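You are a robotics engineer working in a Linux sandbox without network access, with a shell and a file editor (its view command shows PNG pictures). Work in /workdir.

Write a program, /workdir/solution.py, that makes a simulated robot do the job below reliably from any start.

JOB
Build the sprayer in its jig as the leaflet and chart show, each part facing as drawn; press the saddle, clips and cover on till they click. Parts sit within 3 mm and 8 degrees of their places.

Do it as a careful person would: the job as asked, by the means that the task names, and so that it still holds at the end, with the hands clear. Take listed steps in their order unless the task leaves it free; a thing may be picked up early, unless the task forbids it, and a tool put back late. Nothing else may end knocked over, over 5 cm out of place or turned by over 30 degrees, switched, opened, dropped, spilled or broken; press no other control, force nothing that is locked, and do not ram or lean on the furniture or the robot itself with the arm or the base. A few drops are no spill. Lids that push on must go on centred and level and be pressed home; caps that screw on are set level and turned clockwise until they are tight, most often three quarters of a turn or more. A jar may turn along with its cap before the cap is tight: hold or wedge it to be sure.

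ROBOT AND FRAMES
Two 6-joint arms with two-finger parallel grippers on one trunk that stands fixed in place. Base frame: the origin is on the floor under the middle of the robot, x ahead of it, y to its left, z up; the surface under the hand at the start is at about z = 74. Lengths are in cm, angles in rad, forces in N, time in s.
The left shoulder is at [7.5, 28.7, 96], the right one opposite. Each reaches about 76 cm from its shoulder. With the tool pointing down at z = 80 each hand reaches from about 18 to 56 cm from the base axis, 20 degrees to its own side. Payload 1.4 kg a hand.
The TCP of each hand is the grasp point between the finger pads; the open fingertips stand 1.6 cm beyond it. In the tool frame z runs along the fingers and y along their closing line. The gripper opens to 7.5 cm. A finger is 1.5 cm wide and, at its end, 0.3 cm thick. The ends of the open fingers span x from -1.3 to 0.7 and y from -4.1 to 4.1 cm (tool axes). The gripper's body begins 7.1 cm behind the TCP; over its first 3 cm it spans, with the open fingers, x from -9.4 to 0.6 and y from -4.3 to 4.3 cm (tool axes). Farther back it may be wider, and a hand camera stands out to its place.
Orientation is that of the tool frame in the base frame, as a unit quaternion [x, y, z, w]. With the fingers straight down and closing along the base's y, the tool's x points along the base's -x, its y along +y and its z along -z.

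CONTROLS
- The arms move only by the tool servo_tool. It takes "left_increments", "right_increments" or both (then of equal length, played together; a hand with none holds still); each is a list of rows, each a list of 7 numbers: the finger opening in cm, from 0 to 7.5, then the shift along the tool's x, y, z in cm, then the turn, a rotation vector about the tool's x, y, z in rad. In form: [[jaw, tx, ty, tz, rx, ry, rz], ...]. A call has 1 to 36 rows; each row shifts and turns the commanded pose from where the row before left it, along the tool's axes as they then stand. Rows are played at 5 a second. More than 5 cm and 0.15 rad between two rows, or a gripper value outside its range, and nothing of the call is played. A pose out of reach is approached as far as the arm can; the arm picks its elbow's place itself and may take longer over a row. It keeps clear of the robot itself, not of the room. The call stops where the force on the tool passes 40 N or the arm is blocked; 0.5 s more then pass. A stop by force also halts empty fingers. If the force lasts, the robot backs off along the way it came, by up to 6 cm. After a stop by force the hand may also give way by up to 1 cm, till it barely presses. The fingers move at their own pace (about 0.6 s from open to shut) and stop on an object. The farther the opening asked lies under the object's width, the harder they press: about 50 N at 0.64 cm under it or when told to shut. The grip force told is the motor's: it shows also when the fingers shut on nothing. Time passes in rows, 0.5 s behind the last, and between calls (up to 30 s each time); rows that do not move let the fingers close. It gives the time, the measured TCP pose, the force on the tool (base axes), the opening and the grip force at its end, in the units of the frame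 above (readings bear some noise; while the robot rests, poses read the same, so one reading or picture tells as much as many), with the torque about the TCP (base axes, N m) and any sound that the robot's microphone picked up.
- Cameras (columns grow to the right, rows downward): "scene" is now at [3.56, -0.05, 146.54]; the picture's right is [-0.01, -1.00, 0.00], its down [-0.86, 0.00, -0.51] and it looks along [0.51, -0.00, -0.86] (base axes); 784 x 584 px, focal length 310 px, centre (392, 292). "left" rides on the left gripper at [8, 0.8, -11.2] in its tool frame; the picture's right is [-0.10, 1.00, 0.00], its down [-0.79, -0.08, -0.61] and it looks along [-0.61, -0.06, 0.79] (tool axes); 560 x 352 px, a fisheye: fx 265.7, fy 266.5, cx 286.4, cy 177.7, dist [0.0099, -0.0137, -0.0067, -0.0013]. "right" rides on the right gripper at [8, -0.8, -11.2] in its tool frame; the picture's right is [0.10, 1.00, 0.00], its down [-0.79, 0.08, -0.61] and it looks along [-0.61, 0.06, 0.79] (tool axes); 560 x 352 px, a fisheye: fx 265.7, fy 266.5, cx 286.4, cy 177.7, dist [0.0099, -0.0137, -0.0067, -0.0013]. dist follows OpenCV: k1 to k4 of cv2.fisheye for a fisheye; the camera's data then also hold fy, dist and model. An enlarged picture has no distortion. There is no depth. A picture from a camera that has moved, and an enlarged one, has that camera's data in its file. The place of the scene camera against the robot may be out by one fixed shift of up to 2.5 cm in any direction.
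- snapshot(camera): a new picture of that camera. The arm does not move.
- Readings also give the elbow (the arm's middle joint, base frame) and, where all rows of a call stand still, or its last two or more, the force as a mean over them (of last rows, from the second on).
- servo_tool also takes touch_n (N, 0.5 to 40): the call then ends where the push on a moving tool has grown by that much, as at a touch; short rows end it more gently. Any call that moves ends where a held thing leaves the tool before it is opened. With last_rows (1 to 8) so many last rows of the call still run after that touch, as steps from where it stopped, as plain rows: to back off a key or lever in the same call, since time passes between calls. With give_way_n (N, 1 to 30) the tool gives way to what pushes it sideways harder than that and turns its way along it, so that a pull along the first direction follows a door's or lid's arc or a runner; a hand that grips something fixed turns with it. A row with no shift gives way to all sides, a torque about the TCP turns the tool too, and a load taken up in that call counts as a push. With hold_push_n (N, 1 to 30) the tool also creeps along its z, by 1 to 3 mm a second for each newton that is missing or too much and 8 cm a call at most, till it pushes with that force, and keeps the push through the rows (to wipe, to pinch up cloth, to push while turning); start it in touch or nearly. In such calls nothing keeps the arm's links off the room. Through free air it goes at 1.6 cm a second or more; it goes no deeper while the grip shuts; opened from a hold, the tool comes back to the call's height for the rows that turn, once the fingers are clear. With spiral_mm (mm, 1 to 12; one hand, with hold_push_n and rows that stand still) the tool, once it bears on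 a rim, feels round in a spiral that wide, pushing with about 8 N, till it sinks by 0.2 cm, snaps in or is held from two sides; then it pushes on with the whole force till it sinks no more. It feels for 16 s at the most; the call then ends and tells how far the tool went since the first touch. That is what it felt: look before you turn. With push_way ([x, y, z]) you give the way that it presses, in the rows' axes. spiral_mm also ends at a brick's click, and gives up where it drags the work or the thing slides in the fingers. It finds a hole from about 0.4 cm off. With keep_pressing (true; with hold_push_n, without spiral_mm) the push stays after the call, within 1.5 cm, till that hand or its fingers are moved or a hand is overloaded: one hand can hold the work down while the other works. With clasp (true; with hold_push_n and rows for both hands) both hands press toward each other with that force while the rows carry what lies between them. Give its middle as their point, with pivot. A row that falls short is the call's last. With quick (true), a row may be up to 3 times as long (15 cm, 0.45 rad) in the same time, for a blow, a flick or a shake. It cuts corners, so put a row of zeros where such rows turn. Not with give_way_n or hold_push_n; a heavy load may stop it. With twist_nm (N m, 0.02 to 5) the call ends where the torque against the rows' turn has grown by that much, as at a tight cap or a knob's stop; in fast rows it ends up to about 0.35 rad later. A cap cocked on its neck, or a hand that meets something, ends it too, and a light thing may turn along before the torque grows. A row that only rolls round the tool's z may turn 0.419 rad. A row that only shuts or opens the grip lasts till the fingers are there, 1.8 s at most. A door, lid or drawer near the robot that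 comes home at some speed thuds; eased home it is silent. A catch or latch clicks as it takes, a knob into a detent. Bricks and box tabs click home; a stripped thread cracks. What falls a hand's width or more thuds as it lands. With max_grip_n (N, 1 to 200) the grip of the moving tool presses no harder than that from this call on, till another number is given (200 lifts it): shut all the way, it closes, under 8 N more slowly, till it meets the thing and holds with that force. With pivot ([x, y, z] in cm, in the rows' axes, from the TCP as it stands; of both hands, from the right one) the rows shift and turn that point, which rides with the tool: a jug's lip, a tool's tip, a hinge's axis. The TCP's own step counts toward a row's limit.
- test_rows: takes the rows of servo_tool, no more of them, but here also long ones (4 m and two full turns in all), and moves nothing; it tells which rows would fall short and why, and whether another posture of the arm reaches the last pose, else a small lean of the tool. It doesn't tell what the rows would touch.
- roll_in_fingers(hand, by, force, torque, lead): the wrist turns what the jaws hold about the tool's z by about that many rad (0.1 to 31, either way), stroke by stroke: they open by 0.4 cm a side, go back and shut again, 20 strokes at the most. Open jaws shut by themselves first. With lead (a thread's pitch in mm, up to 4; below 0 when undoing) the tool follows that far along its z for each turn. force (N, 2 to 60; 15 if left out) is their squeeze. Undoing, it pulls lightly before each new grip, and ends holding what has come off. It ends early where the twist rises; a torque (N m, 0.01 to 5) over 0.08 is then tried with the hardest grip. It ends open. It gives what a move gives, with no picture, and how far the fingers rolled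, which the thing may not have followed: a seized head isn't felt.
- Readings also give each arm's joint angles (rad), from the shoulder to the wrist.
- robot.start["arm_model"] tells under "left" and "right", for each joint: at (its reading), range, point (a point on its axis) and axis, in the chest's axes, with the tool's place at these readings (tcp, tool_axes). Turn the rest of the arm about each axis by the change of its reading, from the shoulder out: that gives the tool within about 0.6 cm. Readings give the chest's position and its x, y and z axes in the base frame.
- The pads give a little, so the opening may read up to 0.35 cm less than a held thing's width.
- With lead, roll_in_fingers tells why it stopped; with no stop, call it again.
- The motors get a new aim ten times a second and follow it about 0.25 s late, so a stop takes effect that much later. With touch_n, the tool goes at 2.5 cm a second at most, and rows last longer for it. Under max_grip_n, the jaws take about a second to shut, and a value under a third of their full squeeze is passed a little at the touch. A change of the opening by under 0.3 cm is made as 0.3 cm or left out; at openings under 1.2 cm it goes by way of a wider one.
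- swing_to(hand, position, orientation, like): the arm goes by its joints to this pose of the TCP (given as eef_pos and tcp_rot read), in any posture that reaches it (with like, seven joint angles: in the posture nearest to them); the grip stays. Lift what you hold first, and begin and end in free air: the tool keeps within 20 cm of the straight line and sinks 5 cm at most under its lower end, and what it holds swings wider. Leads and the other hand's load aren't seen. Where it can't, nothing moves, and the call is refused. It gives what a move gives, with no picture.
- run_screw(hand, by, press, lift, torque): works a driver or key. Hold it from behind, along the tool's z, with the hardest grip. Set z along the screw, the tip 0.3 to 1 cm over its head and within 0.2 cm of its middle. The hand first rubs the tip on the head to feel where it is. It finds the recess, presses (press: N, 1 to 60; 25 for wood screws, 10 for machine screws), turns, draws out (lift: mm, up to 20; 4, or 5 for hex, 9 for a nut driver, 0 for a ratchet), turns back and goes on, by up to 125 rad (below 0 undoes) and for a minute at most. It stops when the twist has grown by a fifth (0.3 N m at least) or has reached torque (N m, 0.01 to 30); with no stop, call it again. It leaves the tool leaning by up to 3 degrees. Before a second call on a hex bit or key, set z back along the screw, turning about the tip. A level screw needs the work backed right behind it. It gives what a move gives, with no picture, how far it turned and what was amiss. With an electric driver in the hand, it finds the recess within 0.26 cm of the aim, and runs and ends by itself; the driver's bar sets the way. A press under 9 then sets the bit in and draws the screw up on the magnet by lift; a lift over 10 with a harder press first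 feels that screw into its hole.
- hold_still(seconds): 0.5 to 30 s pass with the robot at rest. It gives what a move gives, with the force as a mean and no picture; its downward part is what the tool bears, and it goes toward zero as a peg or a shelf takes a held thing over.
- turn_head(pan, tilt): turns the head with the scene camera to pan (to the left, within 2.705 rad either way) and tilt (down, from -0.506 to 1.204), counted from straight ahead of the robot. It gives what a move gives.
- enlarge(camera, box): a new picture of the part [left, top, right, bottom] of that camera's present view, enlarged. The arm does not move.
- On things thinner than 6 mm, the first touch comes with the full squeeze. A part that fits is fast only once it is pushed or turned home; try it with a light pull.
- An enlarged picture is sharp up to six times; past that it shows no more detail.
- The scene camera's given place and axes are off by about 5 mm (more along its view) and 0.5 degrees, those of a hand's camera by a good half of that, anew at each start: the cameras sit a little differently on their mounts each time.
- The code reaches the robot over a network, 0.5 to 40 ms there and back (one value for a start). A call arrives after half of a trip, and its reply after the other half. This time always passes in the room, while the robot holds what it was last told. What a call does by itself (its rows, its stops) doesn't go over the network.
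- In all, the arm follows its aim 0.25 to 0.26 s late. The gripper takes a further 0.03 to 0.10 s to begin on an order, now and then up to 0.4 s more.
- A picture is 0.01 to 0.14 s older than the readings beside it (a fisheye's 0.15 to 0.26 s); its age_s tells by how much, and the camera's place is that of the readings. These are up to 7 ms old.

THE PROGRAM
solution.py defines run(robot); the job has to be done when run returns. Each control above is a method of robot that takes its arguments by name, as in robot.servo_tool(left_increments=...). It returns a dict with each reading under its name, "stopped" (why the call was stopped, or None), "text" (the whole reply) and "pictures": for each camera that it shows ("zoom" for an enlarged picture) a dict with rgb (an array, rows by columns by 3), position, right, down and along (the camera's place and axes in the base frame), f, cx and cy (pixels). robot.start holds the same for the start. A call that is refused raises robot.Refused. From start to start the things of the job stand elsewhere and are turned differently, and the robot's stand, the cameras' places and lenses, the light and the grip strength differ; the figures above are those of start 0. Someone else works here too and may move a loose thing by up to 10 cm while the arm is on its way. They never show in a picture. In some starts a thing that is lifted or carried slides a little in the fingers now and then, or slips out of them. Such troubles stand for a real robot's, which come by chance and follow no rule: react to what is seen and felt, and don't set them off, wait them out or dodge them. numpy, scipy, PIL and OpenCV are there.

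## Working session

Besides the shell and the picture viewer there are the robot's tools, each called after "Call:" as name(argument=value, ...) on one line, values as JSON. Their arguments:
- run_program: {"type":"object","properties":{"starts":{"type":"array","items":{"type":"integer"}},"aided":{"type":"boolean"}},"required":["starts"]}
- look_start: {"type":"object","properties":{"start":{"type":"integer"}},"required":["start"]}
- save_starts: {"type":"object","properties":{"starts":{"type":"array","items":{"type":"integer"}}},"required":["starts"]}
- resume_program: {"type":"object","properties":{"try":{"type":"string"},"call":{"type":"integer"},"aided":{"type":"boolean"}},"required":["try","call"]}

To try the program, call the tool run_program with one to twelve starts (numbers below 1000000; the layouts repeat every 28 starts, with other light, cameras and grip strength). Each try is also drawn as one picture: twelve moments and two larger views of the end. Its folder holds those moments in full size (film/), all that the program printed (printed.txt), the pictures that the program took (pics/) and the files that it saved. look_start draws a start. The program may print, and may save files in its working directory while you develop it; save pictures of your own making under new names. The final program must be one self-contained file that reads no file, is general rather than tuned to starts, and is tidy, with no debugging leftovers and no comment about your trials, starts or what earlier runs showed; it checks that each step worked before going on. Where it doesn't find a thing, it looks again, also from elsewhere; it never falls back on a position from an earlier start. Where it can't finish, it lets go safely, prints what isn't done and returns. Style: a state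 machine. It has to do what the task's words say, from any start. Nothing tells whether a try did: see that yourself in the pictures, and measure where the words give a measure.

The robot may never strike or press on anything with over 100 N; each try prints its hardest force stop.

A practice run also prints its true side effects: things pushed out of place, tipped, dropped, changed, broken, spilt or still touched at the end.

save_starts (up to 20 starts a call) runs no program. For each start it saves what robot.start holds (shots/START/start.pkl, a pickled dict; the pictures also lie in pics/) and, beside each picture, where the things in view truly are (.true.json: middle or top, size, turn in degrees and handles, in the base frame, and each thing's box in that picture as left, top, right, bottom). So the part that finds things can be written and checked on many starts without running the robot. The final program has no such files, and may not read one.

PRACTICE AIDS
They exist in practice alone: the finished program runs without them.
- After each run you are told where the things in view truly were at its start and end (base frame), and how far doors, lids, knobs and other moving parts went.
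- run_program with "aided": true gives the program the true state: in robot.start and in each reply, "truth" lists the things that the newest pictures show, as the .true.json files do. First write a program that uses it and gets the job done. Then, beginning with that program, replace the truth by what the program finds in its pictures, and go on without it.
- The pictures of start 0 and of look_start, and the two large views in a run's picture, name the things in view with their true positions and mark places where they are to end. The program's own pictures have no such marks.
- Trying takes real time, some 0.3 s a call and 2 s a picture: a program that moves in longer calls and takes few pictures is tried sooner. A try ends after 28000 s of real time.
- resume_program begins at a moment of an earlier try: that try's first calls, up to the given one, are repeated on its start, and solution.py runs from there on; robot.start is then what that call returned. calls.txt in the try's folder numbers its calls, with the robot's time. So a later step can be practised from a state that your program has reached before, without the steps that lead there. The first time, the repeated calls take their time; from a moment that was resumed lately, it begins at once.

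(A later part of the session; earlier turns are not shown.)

```bash
cd /workdir && cat src/f_finder.py src/g_bench.py
```

```text
# ---------------------------------------------------------------- height maps

class Relief:
    """The height of some things over a grid in the base frame."""
    CELL = 0.1
    LOW, HIGH = np.array([10.0, -80.0]), np.array([95.0, 80.0])

    def __init__(self, things=()):
        self.height = np.full(np.round((self.HIGH - self.LOW) / self.CELL).astype(int), TABLE_Z, np.float32)
        self.grown = {}
        for solid, T in things:
            for piece in solid.pieces:
                self.add(piece, T)

    def add(self, piece, T):
        corners = apply(T, piece.corners)
        low, high = self.cells(corners.min(0)), self.cells(corners.max(0)) + 1
        x, y = ((np.arange(low[i], high[i]) * self.CELL + self.LOW[i]).astype(np.float32) for i in (0, 1))
        normals = piece.normals @ T[:3, :3].T
        top, bottom = corners[:, 2].max(), -1e3
        for (a, b, c), d in zip(normals.tolist(), (piece.offsets + normals @ T[:3, 3] + 0.02).tolist()):
            level = (d - a * x[:, None] - b * y) / (c if abs(c) > 1e-3 else math.copysign(1e-3, c))
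            top, bottom = (top, np.maximum(bottom, level)) if math.copysign(1, c) < 0 else (np.minimum(top, level), bottom)
        patch = self.height[low[0]:high[0], low[1]:high[1]]
        np.maximum(patch, np.where(top >= bottom, top, 0), out=patch)

    def cells(self, points):
        index = np.rint((points[..., :2] - self.LOW) / self.CELL).astype(int)
        return np.clip(index, 0, np.array(self.height.shape) - 1)

    def under(self, points, margin=0.0):
        """The greatest height within a margin of each point; the least, for a margin below zero."""
        if margin and margin not in self.grown:
            side = 2 * round(abs(margin) / self.CELL) + 1
            shape = cv2.getStructuringElement(cv2.MORPH_ELLIPSE if side < 16 else cv2.MORPH_RECT, (side, side))
            self.grown[margin] = (cv2.dilate if margin > 0 else cv2.erode)(self.height, shape)
        index = self.cells(points)
        return self.grown.get(margin, self.height)[index[..., 0], index[..., 1]]

    def sunk(self, points, margin=0.0):
        """How deep the deepest of each set of points lies under the surface."""
        return (self.under(points, margin) - points[..., 2]).max(-1)


# ---------------------------------------------------------------- finding the large things

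class Plan:
    """A view redrawn as a map of the table's top."""
    CELL = 0.4

    def __init__(self, view, level=TABLE_Z + 0.8):
        self.x, self.y = (np.arange(Relief.LOW[i], Relief.HIGH[i], self.CELL) for i in (0, 1))
        self.view, self.level = view, level
        points = np.stack([*np.meshgrid(self.x, self.y, indexing='ij'), np.full((len(self.x), len(self.y)), level)], -1)
        small = view.whole(5.5)
        pixels = small.project(points)
        self.seen = small.shows(pixels, 0)
        self.colours = small.colours(pixels)
        u, v = chroma(self.colours)
        self.table = self.seen & (likeness(self.colours, PAINT['table']) > 0.3) & (v > 0.12)
        self.plain = (self.seen & (np.hypot(u, v) < 0.22) & (self.colours.mean(2) > 0.16)).astype(np.float32)

    def cells(self, points):
        return (points[..., :2] - Relief.LOW) / self.CELL

    def cover(self, mask, solid, T, value=1):
        """Paints what a thing hides of the map."""
        for piece in solid.pieces:
            flat = self.cells(self.view.on_level(self.view.project(apply(T, piece.corners)), self.level))
            cv2.fillConvexPoly(mask, cv2.convexHull(np.rint(flat[:, ::-1] * 8).astype(np.int32)), value, shift=3)
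        return mask

    def guesses(self, solid, z, yaws, taken, count):
        """The poses, best first, in which a solid's outline fits a plain patch that is not yet taken."""
        half = math.ceil(np.linalg.norm(solid.corners[:, :2], axis=1).max() / self.CELL) + 5
        evidence = np.where(taken, 0, np.where(self.table, -1, self.plain)).astype(np.float32)
        body = np.where(taken, -1, evidence).astype(np.float32)
        upright = np.zeros((2 * half + 1, 2 * half + 1), np.float32)
        for piece in solid.pieces:
            flat = np.rint((piece.corners[:, 1::-1] / self.CELL + half) * 8).astype(np.int32)
            cv2.fillConvexPoly(upright, cv2.convexHull(flat), 1, shift=3)
        found = []
        for yaw in yaws:
            inside = cv2.warpAffine(upright, cv2.getRotationMatrix2D((half, half), yaw / DEG, 1), upright.shape)
            border = cv2.dilate(inside, np.ones((7, 7))) - inside
            score = (cv2.filter2D(body, -1, inside / inside.sum()) - cv2.filter2D(evidence, -1, border / border.sum()))
            for _ in range(2):
                i, j = np.unravel_index(score.argmax(), score.shape)
                found.append((score[i, j], pose(rz(yaw), (self.x[i], self.y[j], z))))
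                score[max(0, i - 20):i + 20, max(0, j - 20):j + 20] = -9
        chosen = []
        for score, T in sorted(found, key=lambda f: -f[0]):
            if score > 0.6 and all(norm(T[:3, 3] - S[:3, 3]) > 4 or T[:3, 0] @ S[:3, 0] < 0.95 for S in chosen):
                chosen.append(T)
        return chosen[:count]

    def find(self, solid, z, yaws, taken, others, info):
        """Fits, best first, of a large thing that lies on the table."""
        fits = []
        for T in self.guesses(solid, z, yaws, taken, 4):
            view = self.view.around(apply(T, solid.middle), solid.radius + 3)
            view.others = others
            rough = fit_pose(solid, T, [view], info, reach=0.8, search=2.5, most=350)
            fits.append(fit_pose(solid, rough.T, [view], info, reach=0.3, mean=T, most=500))
        return sorted(fits, key=lambda fit: -fit.score)


# ---------------------------------------------------------------- finding the small parts

def spots(view, paint, where):
    """The places, clearest first, at which a view of about 10 pixels a cm shows a patch of this paint."""
    mask = (likeness(view.smooth(0.8), paint) > 0.55).astype(np.float32)
    share = cv2.GaussianBlur(mask, (0, 0), 4.5) + 0.2 * cv2.GaussianBlur(mask, (0, 0), 12)
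    rows, columns = np.nonzero((share > 0.2) & (share == cv2.dilate(share, np.ones((15, 15)))))
    order = np.argsort(-share[rows, columns])
    points = view.on_level(np.c_[columns, rows][order], TABLE_Z + 1.3)
    return points[where(points)]


class Patch:
    """A small picture of a place, and how much better than the background each paint explains it."""

    def __init__(self, kind, view, point, span=2.0):
        self.kind, self.solid = kind, kind.solid
        self.view = view = view.around(point, span * kind.reach + 0.3, 88)
        self.rays = view.rays(view.pixels())
        _, behind, _ = cast(view.others, view.T[:3, 3], self.rays.reshape(-1, 3))
        behind, colours = behind.reshape(88, 88), view.smooth(0.4)
        explained = np.zeros((88, 88), np.float32)
        for paint in np.unique(behind):
            explained[behind == paint] = likeness(colours[behind == paint], paint)
        self.likes = {paint: likeness(colours, paint).astype(np.float32)
                      for paint in set(self.solid.paints) - {PAINT['any']}}
        self.gains = {paint: np.log((0.08 + like) / (0.08 + 0.8 * explained)) for paint, like in self.likes.items()}
        self.spare = self.likes[kind.paint] * (1 - explained)

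    def paints(self, T, rays):
        return cast([(self.solid, T)], self.view.T[:3, 3], rays.reshape(-1, 3))[1].reshape(rays.shape[:2])

    def slide(self, T):
        """The evidence for a pose when it is shifted to where it fits best, and the shifted pose."""
        middle = self.view.on_level(np.full(2, 43.5), T[2, 3])
        paints = self.paints(pose(T[:3, :3], middle), self.rays[22:66, 22:66])
        score = sum(cv2.matchTemplate(gain, (paints == paint).astype(np.float32), cv2.TM_CCORR)
                    for paint, gain in self.gains.items())
        row, column = np.unravel_index(score.argmax(), score.shape)
        return score[row, column], pose(T[:3, :3], self.view.on_level(np.array([column, row]) + 21.5, T[2, 3]))

    def judge(self, T):
        """The evidence for a pose, and from 0 to 1 how well the colours fit with none left over round it."""
        paints = self.paints(T, self.rays)
        masks = {paint: paints == paint for paint in self.likes if (paints == paint).any()}
        if not masks:
            return 0.0, 0.0
        inside = (paints > 0).astype(np.uint8)
        border = cv2.dilate(inside, np.ones((13, 13))) > cv2.dilate(inside, np.ones((3, 3)))
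        share = np.average([self.likes[paint][mask].mean() for paint, mask in masks.items()],
                           weights=[mask.sum() ** 0.7 for mask in masks.values()])
        return (sum(self.gains[paint][mask].sum() for paint, mask in masks.items()),
                share * max(0.0, 1 - 1.5 * self.spare[border].mean()))

    def likely_poses(self, ground, count):
        """The best few poses that differ clearly, each leaned as far as that helps."""
        floor = ground.under(self.view.on_level(np.full(2, 43.5), TABLE_Z + 1.5))
        trials = [self.slide(shifted(T, floor * EZ)) for T in self.kind.ways_to_lie()]
        trials.sort(key=lambda trial: -trial[0] * (1 + 0.04 * (trial[1][2, 2] > 0.7)))
        chosen = []
        for score, T in trials:
            if len(chosen) < count and score > max(30, 0.65 * trials[0][0]):
                if all(self.kind.apart(T, other)[1] > 0.7 for _, other in chosen):
                    chosen.append((score, T))
        for score, T in chosen:
            yield T
            leaned = T
            for angle in (0.35, 0.2, 0.2):
                turned = [self.slide(pose(turn(way * angle * axis) @ leaned[:3, :3], T[:3, 3]))
                          for axis in np.eye(3) for way in (-1, 1)]
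                score, leaned = max(turned + [(score, leaned)], key=lambda trial: trial[0])
            if self.kind.levelled(leaned)[1] > 0.1:
                yield leaned


def settled(solid, T, eye, ground):
    """The pose moved along the line of sight till the solid rests on the ground."""
    ray = unit(T[:3, 3] - eye)
    for _ in range(3):
        T = shifted(T, ray * ground.sunk(apply(T, solid.corners), -0.4) / ray[2])
    return T


Sighting = namedtuple('Sighting', 'quality T')
FLIPS = pose([np.eye(3), rz(np.pi), rx(np.pi), ry(np.pi)])


def resting_fit(kind, T, view, ground, height_error, search=0.0):
    """The part's pose near T, lying flat unless it clearly leans, and how well its edges fit."""
    solid, eye = kind.solid, view.T[:3, 3]
    T = settled(solid, T, eye, ground)
    free = fit_pose(solid, T, [view], spread((0.6, 0.6, 0.2 + height_error), 0.2), 0.35, search=search, most=300)
    T, lean = kind.levelled(free.T)
    if lean > 0.3:
        return free
    flat = fit_pose(solid, settled(solid, T, eye, ground), [view],
                    spread((0.4, 0.4, height_error), (0.006, 0.006, 0.2)), 0.2, most=300)
    return flat if flat.score > free.score - 0.07 or lean < 0.06 else free


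def sight(kind, view, point, ground, height_error, expected=None):
    """The best explanation of what lies at a point as a part of this kind; in doubt it lies upright."""
    close = view.around(point, 2 * kind.reach + 1)
    fits = [] if expected is None else [resting_fit(kind, expected, close, ground, height_error, 0.8)]
    fits += [resting_fit(kind, T, close, ground, height_error) for T in Patch(kind, view, point).likely_poses(ground, 3)]
    if not fits:
        return Sighting(0.0, None)
    best = max(fits, key=lambda fit: fit.score)
    fits += [best._replace(T=best.T @ flip) for flip in FLIPS[1:] if kind.thin]
    patch = Patch(kind, view, best.T[:3, 3], 1.3)
    rated = []
    for fit in fits:
        evidence, agreement = patch.judge(fit.T)
        bias = (1 + 0.04 * (fit.T[2, 2] > 0.7)) * (1 - 0.03 * (kind.levelled(fit.T)[1] > 0.1))
        bias *= 1 + 0.08 * (expected is not None and kind.apart(fit.T, expected)[1] < 0.3)
        rated.append((max(evidence, 0) * (0.6 + 0.4 * fit.score) * bias, Sighting(fit.score * agreement, fit.T)))
    return max(rated, key=lambda entry: entry[0])[1]


def find_parts(kinds, view, ground, where, known):
    """The best sighting for each of these kinds, no two in one place; None where there is none."""
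    sightings, small = [], view.whole(10.5)
    for kind in dict.fromkeys(kinds):
        points = spots(small, kind.paint, where)[:40]
        ranked = sorted(((Patch(kind, view, point).spare[32:56, 32:56].mean(), point) for point in points),
                        key=lambda entry: -entry[0])
        tried = []
        for spare, point in ranked:
            if spare > 0.02 and len(tried) < 7 and all(norm(point - p) > 0.6 * kind.solid.radius for p in tried):
                tried.append(point)
                sightings.append((kind, sight(kind, view, point, ground, 0.05)))
    found, taken = [None] * len(kinds), list(known)
    for kind, (quality, T) in sorted(sightings, key=lambda s: -s[1].quality):
        free = [i for i, other in enumerate(kinds) if other is kind and found[i] is None]
        if free and quality > 0.15 and not any(overlap(kind.solid, T, *other) for other in taken):
            found[free[0]] = Sighting(quality, T)
            taken.append((kind.solid, T))
    return found


def overlap(a, A, b, B):
    """Whether two small solids would be in one place."""
    def inside(solid, T, other, S):
        points = apply(inv(S) @ T, np.vstack([solid.middles, (solid.corners + solid.middle) / 2]))
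        return (((points > other.lo - 0.1) & (points < other.hi + 0.1)).all(1)).mean() > 0.25
    return inside(a, A, b, B) or inside(b, B, a, A)


# ---------------------------------------------------------------- what is believed of the bench

ROBOT_FRONT, ROBOT_PLATE_Z = 19.5, 91.0


class Part:
    """One part of the sprayer: where it is, if that is known, and whether it is built in."""

    def __init__(self, name, kind):
        self.name, self.kind, self.solid = name, kind, kind.solid
        self.T, self.last_seen, self.measured = None, None, False
        self.built, self.clicked, self.stays = False, False, False
        self.failures = []

    def middle(self):
        return apply(self.T, self.solid.middle)

    def lose(self):
        self.T, self.last_seen, self.measured = None, self.last_seen if self.T is None else self.middle(), False


class Bench:
    """The jig, the kitting boards, the parts, and what stands behind them."""

    def __init__(self):
        self.parts = [Part(name, kind) for name, kind in LEAFLET]
        self.shell = self.parts[0]
        self.jig, self.boards = None, {}
        self.scene_camera = None
        self.top, self.walls = None, Relief().height
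        self.walls[:round((ROBOT_FRONT - Relief.LOW[0]) / Relief.CELL)] = ROBOT_PLATE_Z

    def seat(self, part):
        """The pose that a part has when it is built in."""
        shell = self.shell.T if self.shell.built else self.jig @ pose(at=SHELL_IN_JIG)
        return shell @ pose(at=SEATS.get(part.name, (0, 0, 0)))

    def things(self, but=()):
        return ([(JIG, self.jig)] * (self.jig is not None) + [(KITTING_BOARDS[side], T) for side, T in self.boards.items()]
                + [(p.solid, p.T) for p in self.parts if p.T is not None and p not in but])

    def backdrop(self, but=()):
        return [(TABLE, pose())] + self.things(but)

    def relief(self, but=(), built=()):
        """The height of everything, with some parts left out and some as if they were built in."""
        relief = Relief(self.things(but) + [(p.solid, self.seat(p)) for p in built])
        np.maximum(relief.height, self.walls, out=relief.height)
        return relief

    def ground(self):
        """What a small part can come to lie on."""
        plates = [(Solid(KITTING_BOARDS[side].pieces[:1]), T) for side, T in self.boards.items()]
        return Relief([(JIG, self.jig)] + plates + [(p.solid, p.T) for p in self.parts
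                                                    if p.T is not None and (p.kind.large or p.built)])

    def on_table(self, points):
        """How far inside the table's free top each point lies."""
        index = np.rint((points[..., :2] - Relief.LOW) / Plan.CELL).astype(int)
        index = np.clip(index, 0, np.array(self.top.shape) - 1)
        return self.top[index[..., 0], index[..., 1]]

    def find_jig(self, view):
        """Finds the jig in the scene camera's view and takes it as the measure of level and height."""
        plan = Plan(view)
        fits = plan.find(JIG, TABLE_Z + PLATE, np.arange(-30, 31, 5) * DEG, np.zeros(plan.table.shape, bool),
                         [(TABLE, pose())], spread((2, 2, 1.5), (0.01, 0.01, 0.06)))
        if not fits or fits[0].score < 0.4:
            return False
        seen = fits[0].T
        jig = moved(seen, np.r_[0, 0, 0, rotvec(aligning(seen[:3, 2], EZ))], view.T[:3, 3])
        self.jig = shifted(jig, EZ * (TABLE_Z + PLATE - jig[2, 3]))
        self.scene_camera = inv(seen) @ view.T
        return True

    def find_large(self, view):
        """Finds the loose large things and the free part of the table's top."""
        plan = Plan(view)
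        self.boards = {}
        loose = [p for p in self.parts if p.kind.large and not p.built]
        for part in loose:
            part.T = None
        taken = plan.cover(np.zeros(plan.table.shape, np.uint8), JIG, self.jig)
        for which in loose[::-1] + list(KITTING_BOARDS):
            solid = which.solid if which in loose else KITTING_BOARDS[which]
            fits = plan.find(solid, TABLE_Z - solid.lo[2], np.arange(0, 360, 6) * DEG, taken,
                             self.backdrop(), spread((1.5, 1.5, 0.3), (0.03, 0.03, 0.06)))
            if fits and fits[0].score > 0.55:
                T = settled(solid, fits[0].T, view.T[:3, 3], Relief())
                plan.cover(taken, solid, T)
                if which in loose:
                    which.T = T
                else:
                    self.boards[which] = fit_pose(solid, pose(aligning(T[:3, 2], EZ) @ T[:3, :3], (*T[:2, 3], TABLE_Z + 0.8)),
                                                  [view.around(T[:3, 3], 16)], spread((1, 1, 0.01), (1e-3, 1e-3, 0.03))).T
        if self.top is None:
            self.outline(plan.table | (taken > 0), plan)

    def outline(self, free, plan):
        """Takes the free top from a map of it; what borders on it at the back is kept clear of."""
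        free = cv2.morphologyEx(free.astype(np.uint8), cv2.MORPH_CLOSE, np.ones((5, 5)))
        free = cv2.morphologyEx(free, cv2.MORPH_OPEN, np.ones((7, 7)))
        edge = max(cv2.findContours(free, cv2.RETR_EXTERNAL, cv2.CHAIN_APPROX_SIMPLE)[0], key=cv2.contourArea)
        free = cv2.drawContours(np.zeros_like(free), [edge], -1, 1, cv2.FILLED)
        free = cv2.morphologyEx(free, cv2.MORPH_CLOSE, np.ones((17, 17)))
        self.top = cv2.distanceTransform(free, cv2.DIST_L2, 3) * plan.CELL
        behind = cv2.distanceTransform(1 - free, cv2.DIST_L2, 3) * plan.CELL * (plan.x[:, None] > 55)
        walls = (TABLE_Z + np.minimum(4 * behind, 30)).astype(np.float32)
        self.walls = np.maximum(self.walls, cv2.resize(walls, self.walls.shape[::-1]))

    def find_small(self, view, parts):
        """Looks for these small parts in a view; those that it doesn't show are left unknown."""
        view.others = self.backdrop()
        kinds = [part.kind for part in parts]
        known = [(p.solid, p.T) for p in self.parts if p.T is not None and not p.kind.large]
        for part, seen in zip(parts, find_parts(kinds, view, self.ground(), lambda p: self.on_table(p) > 0, known)):
            part.T = seen and seen.T

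    def survey(self, view):
        """Finds the loose things in the scene camera's view; parts that are still where they were are kept."""
        view.T = self.jig @ self.scene_camera
        self.find_large(view)
        small = [p for p in self.parts if not p.kind.large and not p.built and not p.measured]
        for part in small:
            if part.T is not None:
                close = view.around(part.T[:3, 3], 2 * part.kind.reach + 1)
                close.others = self.backdrop([part])
                if fit_pose(part.solid, part.T, [close], spread(0.4, 0.03), 0.3, search=0.8, most=300).score < 0.5:
                    part.lose()
        self.find_small(view, [part for part in small if part.T is None])

    def in_shell(self, part):
        """Whether a part lies in or on the shell in the jig."""
        if part is self.shell or not self.shell.built:
            return False
        return Relief([(SHELL.solid, self.shell.T)]).under(part.T[:3, 3], 0.2) > TABLE_Z and part.T[2, 3] > TABLE_Z + 2.5
```

```bash
cd /workdir && cat src/h_plan.py
```

```text
# ---------------------------------------------------------------- ways to hold a part

Grips = namedtuple('Grips', 'T width cost')
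TIP, WIDE_OPEN = FINGER[0, 0], 7.5
FINGER_CORNERS = np.array([(x, share * outer, z, share) for z, back, front, _, outer in FINGER[:4]
                           for x in (back, front) for share in (0, 1)])


def patch_points(patches):
    grids = [np.meshgrid(*(np.linspace(lo, hi, 1 + round((hi - lo) / 0.14)) for lo, hi in patch)) for patch in patches]
    return np.vstack([np.stack(grid, -1).reshape(-1, 2) for grid in grids])


@functools.cache
def skin_points(solid):
    """Points along all edges of a solid."""
    step = 0.5 if solid.radius > 8 else 0.25
    counts = 2 + (np.linalg.norm(solid.edges[:, 1] - solid.edges[:, 0], axis=1) / step).astype(int)
    points = np.vstack([np.linspace(a, b, n) for (a, b), n in zip(solid.edges, counts)])
    return points[np.unique(np.rint(1.5 * points / step), axis=0, return_index=True)[1]]


def under_finger(x, z, grow):
    """Whether points lie within a finger's outline, grown by so much."""
    return (z < TIP + grow) & (x < finger_at(z, 2) + grow) & (x > finger_at(z, 1) - 1.3 * grow)


def finger_places(kind, face, own, weight, width):
    """Good places (x, z, cost) of the TCP on a face; all points are given along the tool's axes."""
    step = 0.8 if kind.large else 0.35
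    sideways = np.arange(math.floor(face[:, 0].min() / step), face[:, 0].max() / step + 1.5) * step
    depths = np.arange(face[:, 2].min() + 0.26, min(face[:, 2].max() + 0.8, face[:, 2].min() + 5.5), 0.2) - TIP
    x0, z0 = (a.reshape(-1, 1) for a in np.meshgrid(sideways, depths))
    x, z = face[:, 0] - x0, face[:, 2] - z0
    touch, sure = under_finger(x, z, 0) & (z > -1), under_finger(x, z, -0.22) & (z > -1)
    count = np.maximum(touch.sum(1), 1)
    middle = touch @ face[:, ::2] / count[:, None]
    size = np.sqrt(np.maximum(touch @ (face[:, ::2] ** 2).sum(1) / count - (middle ** 2).sum(1), 1e-4))
    lever = np.linalg.norm(middle - weight[::2], axis=1)
    cost = (0.35 / size + 1.2 * (1 - sure.sum(1) / count) ** 2 + 0.25 * np.abs(middle[:, 1] - z0[:, 0] - 1.0)
            + (0.12 * (lever + abs(weight[1])) if kind.large else 0.5 * lever))
    cost += 0.6 * (width < 0.3) * np.maximum(0, 2.2 - x.max(1))
    rows = np.flatnonzero((sure.sum(1) > 1) & (size > 0.17))
    aside = np.abs(own[:, 1]) - width / 2
    near = (aside > 0.03) & (aside < 3.2)
    x, z = own[near, 0] - x0[rows], own[near, 2] - z0[rows]
    rows = rows[~(under_finger(x, z, 0.28) & (aside[near] < finger_at(z, 4) + 0.55)).any(1)]
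    rows = rows[np.argsort(cost[rows])]
    rows = rows[cost[rows] < cost[rows].min(initial=9) + 1.6]
    return [(x0[k, 0], z0[k, 0], cost[k]) for depth in depths for k in rows[z0[rows, 0] == depth][:4]]


@functools.cache
def grips_of(kind):
    """Tool poses in the part's frame that hold it, their widths, and a cost that is low for firm ones."""
    found = []
    for pad, flip, pitch in itertools.product(kind.pads, (1, -1), np.arange(48) * np.pi / 24):
        u, v = np.delete(np.eye(3), pad.axis, 0)
        y, z = flip * np.eye(3)[pad.axis], math.cos(pitch) * u + math.sin(pitch) * v
        if kind.large and z[2] > -0.6:
            continue
        rot, width = np.c_[np.cross(y, z), y, z], pad.span[1] - pad.span[0]
        centre = np.eye(3)[pad.axis] * sum(pad.span) / 2
        points = patch_points(pad.patches) @ [u, v] + centre, skin_points(kind.body), kind.weight_at
        by_edges = kind.thin and width > 1
        for x, depth, cost in finger_places(kind, *((p - centre) @ rot for p in points), width):
            found.append((pose(rot, centre + rot @ (x, 0, depth)), width, cost + 2.5 * by_edges))
    return Grips(*map(np.array, zip(*found)))


def finger_cloud(width, spare, points=FINGER_POINTS):
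    """Points over the room that both fingers need to open from a width by so much a side."""
    y = width / 2 + points[:, 1] + spare * points[:, 3]
    return np.vstack([np.c_[points[:, 0], way * y, points[:, 2]] for way in (-1, 1)])


def crowding(relief, points, levels):
    """For each set of points: infinite where the first margin isn't kept, else a cost for the others."""
    cost = np.where(relief.sunk(points, levels[0][0]) > -levels[0][1], np.inf, 0)
    rows = np.flatnonzero(cost == 0)
    for margin, weight in levels[1:]:
        cost[rows] += weight * np.clip(relief.sunk(points[rows], margin) / margin + 1, 0, 1)
    return cost


def in_chunks(rows):
    return np.array_split(rows, 1 + len(rows) // 1000)


def posture_cost(side, tools, relief):
    """How awkward tool poses are for an arm: its reach, its joints' ends, its camera's view, room for its body."""
    q, slack = inverse(side, tools)
    margin = np.minimum(q - JOINT_LO, JOINT_HI - (0, 0, 0, 0.12, 0, 0) - q).min(-1)
    camera_height = tools[:, 2, :3] @ camera_mount(side)[:3, 3]
    cost = (np.where((slack > 0.7) & (margin > 0.09), 0, np.inf) + 0.25 * np.maximum(0, 3.0 - slack) ** 2
            + 12 * np.maximum(0, 0.35 - margin) ** 2 + 1.5 * (1 + tools[:, 2, 2]) + 3 * tools[:, 2, 1] ** 2
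            + 0.2 * np.maximum(0, 6.5 - camera_height) + 0.06 * np.maximum(0, -side * tools[:, 1, 3] - 8))
    for rows in in_chunks(np.flatnonzero(np.isfinite(cost))):
        cost[rows] += crowding(relief, apply(tools[rows], BODY_POINTS[side]), [(0.5, 0.4), (1.5, 1.2)])
    return cost


def finger_cost(tools, widths, spare, relief, points=FINGER_POINTS):
    """How crowded the fingers are in these tool poses."""
    cost = np.zeros(len(tools))
    for width in np.unique(widths):
        rows = np.flatnonzero(widths == width)
        cost[rows] = crowding(relief, apply(tools[rows], finger_cloud(width, spare, FINGER_CORNERS[:8])), [(0, 0.05)])
        for chunk in in_chunks(rows[cost[rows] == 0]):
            cloud = apply(tools[chunk], finger_cloud(width, spare, points))
            cost[chunk] = crowding(relief, cloud, [(0, 0.05), (0.2, 2.0), (0.5, 0.6)])
    return cost


# ---------------------------------------------------------------- planning a part's way to its seat

Move = namedtuple('Move', 'side grip width target stop cost rough', defaults=[False])
ARMS = (1, -1)
PICK_SPARE, RELEASE_SPARE = 0.4, 0.22
REGRIP_COST, GOOD_ENOUGH = 3.0, 7.0
LEAN = 10 * DEG


def least(values, groups, count):
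    """The least of the values in each numbered group, along the last axis."""
    out = np.full(values.shape[:-1] + (count,), np.inf)
    for row, source in zip(out.reshape(-1, count), values.reshape(len(out.reshape(-1, count)), -1)):
        np.minimum.at(row, groups, source)
    return out


class Place:
    """Poses of a part that would all do, each at an extra cost, and the wanted grips that come from above."""

    def __init__(self, kind, poses, extras=0.0, wanted=True):
        grips, ups = grips_of(kind), poses[:, 2, :3].T
        fit = (grips.T[:, :3, 2] @ ups < -0.55) & (np.abs(grips.T[:, :3, 1] @ ups) < 0.72)
        self.grip, self.variant = np.nonzero(fit & np.reshape(wanted, (-1, 1)))
        self.poses, self.count = poses, len(grips.T)
        self.tools, self.widths = poses[self.variant] @ grips.T[self.grip], grips.width[self.grip]
        self.entries = np.tile(np.broadcast_to(extras, len(poses))[self.variant], (2, 1))

    def rate(self, relief, spare):
        """The cost of holding the part here, by arm and grip."""
        self.entries += [posture_cost(side, self.tools, relief) for side in ARMS]
        rows = np.flatnonzero(np.isfinite(self.entries).any(0))
        self.entries[:, rows] += finger_cost(self.tools[rows], self.widths[rows], spare, relief)
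        return least(self.entries, self.grip, self.count)

    def pose_for(self, arm, grip):
        rows = np.flatnonzero(self.grip == grip)
        return self.poses[self.variant[rows[self.entries[arm, rows].argmin()]]]


class Stand(Place):
    """A way to lie on a level surface, to be tried quickly at many stations; like grips are tried as one."""

    def __init__(self, kind, poses, extras, spare):
        super().__init__(kind, poses, extras)
        self.extras = extras
        room = finger_cost(shifted(self.tools, TABLE_Z * EZ), self.widths, spare, Relief(), FINGER_CORNERS)
        rows = np.flatnonzero(np.isfinite(room))
        self.grip, self.own = self.grip[rows], self.entries[0, rows] + room[rows]
        looks = np.rint(np.c_[self.tools[rows, :3, 1] * 9, self.tools[rows, :3, 2] * 12, self.tools[rows, :2, 3] / 3])
        _, first, self.group = np.unique(looks, axis=0, return_index=True, return_inverse=True)
        self.tools, self.group = self.tools[rows[first]], self.group.ravel()
        self.variant = self.widths = self.entries = None

    def postures(self, arm, groups, stations, relief):
        tools = (stations[:, None] @ self.tools[groups]).reshape(-1, 4, 4)
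        return posture_cost(ARMS[arm], tools, relief).reshape(len(stations), len(groups))

    def by_station(self, grip_costs, stations, relief):
        """The least cost at each station, given what each arm and grip costs elsewhere."""
        best = np.full(len(stations), np.inf)
        for arm, costs in enumerate(least(self.own + grip_costs[:, self.grip], self.group, len(self.tools))):
            groups = np.flatnonzero(np.isfinite(costs))
            groups = groups[np.argsort(costs[groups])[:200]]
            best = np.minimum(best, (self.postures(arm, groups, stations, relief) + costs[groups]).min(1, initial=np.inf))
        return best

    def by_grip(self, station_costs, stations, relief):
        """The least cost of each arm and grip, given what each station costs afterwards."""
        rows = np.argsort(station_costs)[:80]
        groups = np.arange(len(self.tools))
        costs = np.array([(self.postures(arm, groups, stations[rows], relief) + station_costs[rows, None]).min(0, initial=np.inf)
                          for arm in (0, 1)])
        return least(self.own + costs[:, self.group], self.grip, self.count)


@functools.lru_cache(2)
def stands_of(kind):
    """For each steady way to lie: how the part may be put down so, and how taken up."""
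    stands = []
    for lie in kind.lies:
        rest = kind.lying(lie)
        corners, weight = apply(rest, kind.solid.corners), apply(rest, kind.weight_at)
        foot = cv2.convexHull(corners[corners[:, 2] < 0.03, :2].astype(np.float32))
        footing = cv2.pointPolygonTest(foot, tuple(weight[:2].tolist()), True) / weight[2]
        rolls = kind.round_axis is not None and abs(lie[2, kind.round_axis]) < 0.5
        if footing > 0.25 or rolls or kind.large:
            leans = [np.eye(3)] + [spin(axis, way * 0.2) for axis in (0, 1) for way in (-1, 1)
                                   if footing > 0.5 and kind.round_axis is None and not kind.large]
            put = np.concatenate([kind.lying(lean @ lie) @ kind.twins for lean in leans])
            extras = np.repeat([0.0] + [1.2] * (len(leans) - 1), len(kind.twins)) + 1.0 * (footing < 0.4 and not rolls)
            stands.append((Stand(kind, put, extras, PICK_SPARE), Stand(kind, rest @ kind.twins, 0.0, PICK_SPARE)))
    return [(put, take) for put, take in stands if len(put.tools) and len(take.tools)]


def stations_for(kind, bench, relief, parking):
    """Frames on free level spots, turned every way; for parking, away from the jig."""
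    step = 4.0 if kind.large else 1.0
    spots = np.stack(np.meshgrid(np.arange(24, 62, step), np.arange(-50, 50, step), TABLE_Z), -1).reshape(-1, 3)
    turns = pose(rz(np.arange(24) * np.pi / 12))
    if kind.large:
        stations = (pose(at=spots)[:, None] @ turns).reshape(-1, 4, 4)
        feet = apply(stations, skin_points(kind.solid)[::12])
        free = (relief.under(feet, 1.5).max(1) < TABLE_Z + 0.1) & (bench.on_table(feet).min(1) > 1)
        return stations[free][::1 + free.sum() // 400]
    radius = round(kind.reach + 1.2, 1)
    spots[:, 2] = relief.under(spots, radius)
    free = (spots[:, 2] - relief.under(spots, -radius) < 0.1) & (spots[:, 2] < TABLE_Z + 1.1)
    free &= bench.on_table(spots) > radius + 1.5
    if parking:
        free &= (np.abs(apply(inv(bench.jig), spots)[:, :2]) > (11.3 + radius, 13.1 + radius)).any(1)
    spots = spots[free]
    merit = (sum(2.0 * (relief.under(spots, radius + more) < spots[:, 2] + 1.1) for more in (1.5, 3.0))
             - 0.12 * np.abs(spots[:, 0] - 38) - 0.04 * np.abs(spots[:, 1]))
    chosen = []
    for spot in spots[np.argsort(-merit)]:
        if len(chosen) < 10 and all(norm(spot - other) > 8 for other in chosen):
            chosen.append(spot)
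    return (pose(at=np.reshape(chosen, (-1, 1, 3))) @ turns).reshape(-1, 4, 4)


def seat_place(part, bench):
    """Where the hand may let go of a part: in its seat, or a little above it."""
    kind, seat = part.kind, bench.seat(part)
    rises = [kind.entry] if kind.snaps and not kind.large else [0.0] if kind.large else [0.0, 0.15, 0.3]
    rises += [0.45, 0.6] * (kind is JET)
    poses = np.concatenate([shifted(seat, rise * EZ) @ kind.twins for rise in rises])
    return Place(kind, poses, np.repeat(5 * (np.array(rises) - rises[0]), len(kind.twins)))


def leaning_poses(kind, jig):
    """Poses in which a board leans with one end on a block of the jig, facing either way."""
    poses, height = [], kind.body.hi[2]
    for (_, face, way, span), facing in itertools.product(BLOCKS[:2], (0, np.pi)):
        gap = 0.1 + (min(BLOCK_HEIGHT, 2 * height) - height) * LEAN
        rot = rx(way * LEAN) @ rz(facing + np.pi / 2 * (kind is CHARGER))
        poses.append(jig @ pose(rot, (span[0] + 0.8 - kind.body.hi.max(), face + way * (BLOCK_THICKNESS + gap), height)))
    return poses


def plan_move(part, bench, start, before=(), aside=False):
    """The next move of a part toward its seat, by way of free spots if need be; None if there is none.

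    start is what it costs to take the part, by arm and grip. With aside, the part is not seated by this move.
    With before, these parts are to be built in first, and the part only gets out of their way.
    """
    kind, grips = part.kind, grips_of(part.kind)
    now = bench.relief([part])
    later = bench.relief([part, *before], before) if before else now
    if not np.isfinite(start).any():
        return None

    def cheapest(place, costs, stop):
        arm, grip = np.unravel_index((start + costs).argmin(), start.shape)
        total = start[arm, grip] + costs[arm, grip]
        if np.isfinite(total):
            return [Move(ARMS[arm], grips.T[grip], grips.width[grip], place.pose_for(arm, grip), stop, total)]
        return []

    seat = seat_place(part, bench)
    onward = direct = seat.rate(later, RELEASE_SPARE) + 3.0 * (kind.thin & (grips.width > 1))
    moves = [] if before or aside else cheapest(seat, onward, 'seat')
    if moves and moves[0].cost < GOOD_ENOUGH:
        return moves[0]
    for T in leaning_poses(kind, bench.jig) if kind.thin and not before else ():
        block = Place(kind, T[None])
        holding = block.rate(now, PICK_SPARE)
        costs = holding + (holding + grips.cost + direct).min() + REGRIP_COST
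        moves += cheapest(block, costs, 'block')
        onward = np.minimum(onward, costs)
    both = bench.relief([part], before) if before else now
    stations = stations_for(kind, bench, both, bool(before))
    for _ in range(3 if len(stations) else 0):
        onward = onward + grips.cost + REGRIP_COST
        ahead = [(put, take, take.by_station(onward, stations, later)) for put, take in stands_of(kind)]
        ahead = [entry for entry in ahead if np.isfinite(entry[2]).any()]
        trials = []
        for put, take, rest in ahead:
            rows = np.flatnonzero(np.isfinite(rest))
            totals = put.by_station(start, stations[rows], now) + rest[rows]
            trials += [(total, stations[k], put, take) for total, k in zip(totals, rows) if np.isfinite(total)]
        tried = []
        for total, station, put, take in sorted(trials, key=lambda trial: trial[0]):
            if len(tried) > 11 or total > min([move.cost for move in moves], default=np.inf) - 0.3:
                break
            if sum(norm(station[:3, 3] - other[:3, 3]) < 1 for other in tried) < 3:
                tried.append(station)
                leaving = Place(kind, station @ take.poses, wanted=np.isfinite(onward).any(0))
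                arriving = Place(kind, station @ put.poses, put.extras, np.isfinite(start).any(0))
                rest = (leaving.rate(later, PICK_SPARE) + onward).min()
                moves += cheapest(arriving, arriving.rate(now, PICK_SPARE) + rest, 'table')
        if moves or not ahead:
            break
        onward = np.min([put.by_grip(rest, stations, later) for put, _, rest in ahead], 0)
    return min(moves, key=lambda move: move.cost, default=None)


def unlike(A, B):
    """How far poses are from others, with a radian counted as 2 cm."""
    change = inv(A) @ B
    angle = np.arccos(np.clip((np.trace(change[..., :3, :3], axis1=-2, axis2=-1) - 1) / 2, -1, 1))
    return np.linalg.norm(change[..., :3, 3], axis=-1) + 2 * angle


def grip_gaps(kind, grip):
    """How unlike this grip each known one is, for each twin of the part."""
    return unlike(grips_of(kind).T, (kind.twins @ grip)[:, None])


def pick_costs(part, relief):
    """The ways to take a loose part where it lies, and their cost by arm and grip."""
    source = Place(part.kind, part.T @ part.kind.twins)
    return source, source.rate(relief, PICK_SPARE) + grips_of(part.kind).cost


def must_move_early(part, bench, before):
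    """Whether a part lies where the shell is to go, or will be hard to get at once those before it are built in."""
    room = Relief([(SHELL.solid, bench.seat(bench.shell))])
    if (room.under(apply(part.T, part.solid.corners), 2.5) > TABLE_Z + 0.1).any():
        return True
    if room.under(part.T[:3, 3], 16) < TABLE_Z + 0.1:
        return False
    later = pick_costs(part, bench.relief([part, *before], before))[1].min()
    return later > 5 and later >= pick_costs(part, bench.relief([part]))[1].min() + 1.5


def plan_fetch(part, bench, before):
    """A move that takes a part across its middle, however it is turned, and sets it down on a free spot."""
    kind, relief = part.kind, bench.relief([part])
    corners = apply(part.T, kind.body.corners)
    foot = np.r_[part.middle()[:2], corners[:, 2].min()]
    heights = np.arange(0.1, max(0.15, np.ptp(corners[:, 2]) - 0.5), 0.15)
    yaw, tilt, height = (a.ravel() for a in np.meshgrid(np.arange(48) * np.pi / 24, np.arange(-21, 58, 3) * DEG, heights))
    rots = rz(yaw) @ ry(-tilt) @ DOWN
    tips = rots @ (FINGER[0, 1], 0, TIP)
    tips[:, 2] = np.minimum(tips[:, 2], rots[:, 2] @ (FINGER[0, 2], 0, TIP))
    spans = (corners - foot) @ rots[:, :, 1].T
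    widths = np.round(np.ptp(spans, axis=0) + 0.2, 1)
    tools = pose(rots, foot + height[:, None] * EZ - tips + rots[:, :, 1] * (spans.max(0) + spans.min(0))[:, None] / 2)
    axis = np.abs(part.T[2, :3]).argmin() if kind.round_axis is None else kind.round_axis
    skew = np.arcsin(np.abs(rots[:, :, 1] @ part.T[:3, axis]).clip(0, 1))
    own = (8 * np.minimum(skew, np.pi / 2 - skew) ** 2 + 1.5 * height + np.where(widths < WIDE_OPEN - 0.3, 0, np.inf)
           + finger_cost(tools, widths, PICK_SPARE, relief))
    stations = stations_for(kind, bench, bench.relief([part], before), True)
    targets, moves = stations @ shifted(part.T, -foot), []
    for side in ARMS if len(stations) else ():
        costs = own + posture_cost(side, tools, relief)
        for other, grip in part.failures:
            costs += 2.0 * (other == side) * np.clip(1.5 - unlike(tools, part.T @ grip), 0, 1)
        for k in np.argsort(costs)[:min(12, np.isfinite(costs).sum())]:
            grip = inv(part.T) @ tools[k]
            there = (posture_cost(side, targets @ grip, relief) + np.linspace(0, 2, len(targets))
                     + finger_cost(targets @ grip, widths[[k] * len(targets)], PICK_SPARE, relief))
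            moves.append(Move(side, grip, widths[k], targets[there.argmin()], 'table', costs[k] + there.min(), True))
    return min((move for move in moves if np.isfinite(move.cost)), key=lambda move: move.cost, default=None)


def plan_pick(part, bench, before):
    """The pose in which a loose part is taken and its next move; grips like those that failed are avoided."""
    kind, grips = part.kind, grips_of(part.kind)
    source, start = pick_costs(part, bench.relief([part]))
    for side, grip in part.failures:
        start[ARMS.index(side)] += 2.0 * np.clip(1.5 - grip_gaps(kind, grip).min(0), 0, 1)
    move = plan_move(part, bench, start, before)
    if move is None:
        return part.T, None if kind.large else plan_fetch(part, bench, before)
    return source.pose_for(ARMS.index(move.side), np.abs(grips.T - move.grip).sum((1, 2)).argmin()), move


def plan_put_down(part, bench, side, grip):
    """A move that lays aside a part that is already held, and the twin of the part that it is meant for."""
    gaps = grip_gaps(part.kind, grip)
    start = np.full((2, gaps.shape[1]), np.inf)
    start[ARMS.index(side)] = np.where(gaps.min(0) < gaps.min() + 0.6, 10 * gaps.min(0), np.inf)
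    move = plan_move(part, bench, start, aside=True)
    return move and part.kind.nearest_twin(inv(grip), inv(move.grip)), move


# ---------------------------------------------------------------- postures for looking and pressing

def tool_turns(side, point):
    """Many ways to turn a hand that works at a point, with its fingers more or less down."""
    heading = math.atan2(*(point - shoulder(side))[1::-1])
    tilt, roll, yaw = (a.ravel() * DEG for a in np.meshgrid(np.arange(-30, 61, 5), (-20, 0, 20), np.arange(-105, 106, 15)))
    return rz(heading) @ ry(-tilt) @ rx(roll) @ rz(yaw) @ DOWN


def plan_view(point, relief, distance, sides, earlier=(), facing=np.zeros(3)):
    """An arm and a pose from which its camera looks freely down at a point.

    The line of sight is unlike the earlier ones, and shows a face that has the normal facing.
    """
    options = []
    for side in sides:
        rots, mount = tool_turns(side, point), camera_mount(side)
        rays = rots @ mount[:3, :3] @ unit((0, -0.2, 1))
        eyes = point - distance * rays
        tools = pose(rots, eyes - rots @ mount[:3, 3])
        line = point - rays[:, None] * np.arange(1.5, 9, 0.3)[:, None]
        cost = posture_cost(side, tools, relief) + 5 * rays[:, 2] + 4 * np.clip(relief.sunk(line, 0.3) + 0.5, 0, 1.5)
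        cost += crowding(relief, apply(tools, finger_cloud(4, 0, FINGER_CORNERS)), [(1.2, 1.5)])
        cost += sum(7 * np.clip(1 - np.linalg.norm(rays - ray, axis=1) / 0.9, 0, 1) for ray in earlier)
        cost -= 6 * np.minimum(np.abs(rays @ facing), 0.6)
        options.append((cost.min() + 1.5 * (side != sides[0]), side, tools[cost.argmin()]))
    cost, side, tool = min(options, key=lambda option: option[0])
    return (side, tool) if np.isfinite(cost) else None


def plan_press(point, relief):
    """An arm and a pose in which its shut fingertips stand on a point and pressing twists its wrist least."""
    options, tips = [], finger_cloud(0, 0, FINGER_CORNERS[:4])
    for side in ARMS:
        rots = tool_turns(side, point)
        corners = tips @ np.swapaxes(rots, 1, 2)
        bearing = np.exp(-(corners[..., 2:] - corners[..., 2:].min(1, keepdims=True)) / 0.08)
        offsets = (corners * bearing).sum(1) / bearing.sum(1)
        offsets[:, 2] = corners[..., 2].min(1)
        tools = pose(rots, point - offsets)
        _, joints, axes = chain(side, inverse(side, tools)[0])
        levers = np.linalg.norm(np.cross(axes, point - joints)[:, 3:, 2], axis=1)
        cost = posture_cost(side, tools, relief) + 0.25 * levers + finger_cost(shifted(tools, 0.3 * EZ), 0 * levers, 0, relief)
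        options.append((cost.min(), side, tools[cost.argmin()]))
    cost, side, tool = min(options, key=lambda option: option[0])
    return (side, tool) if np.isfinite(cost) else None
```

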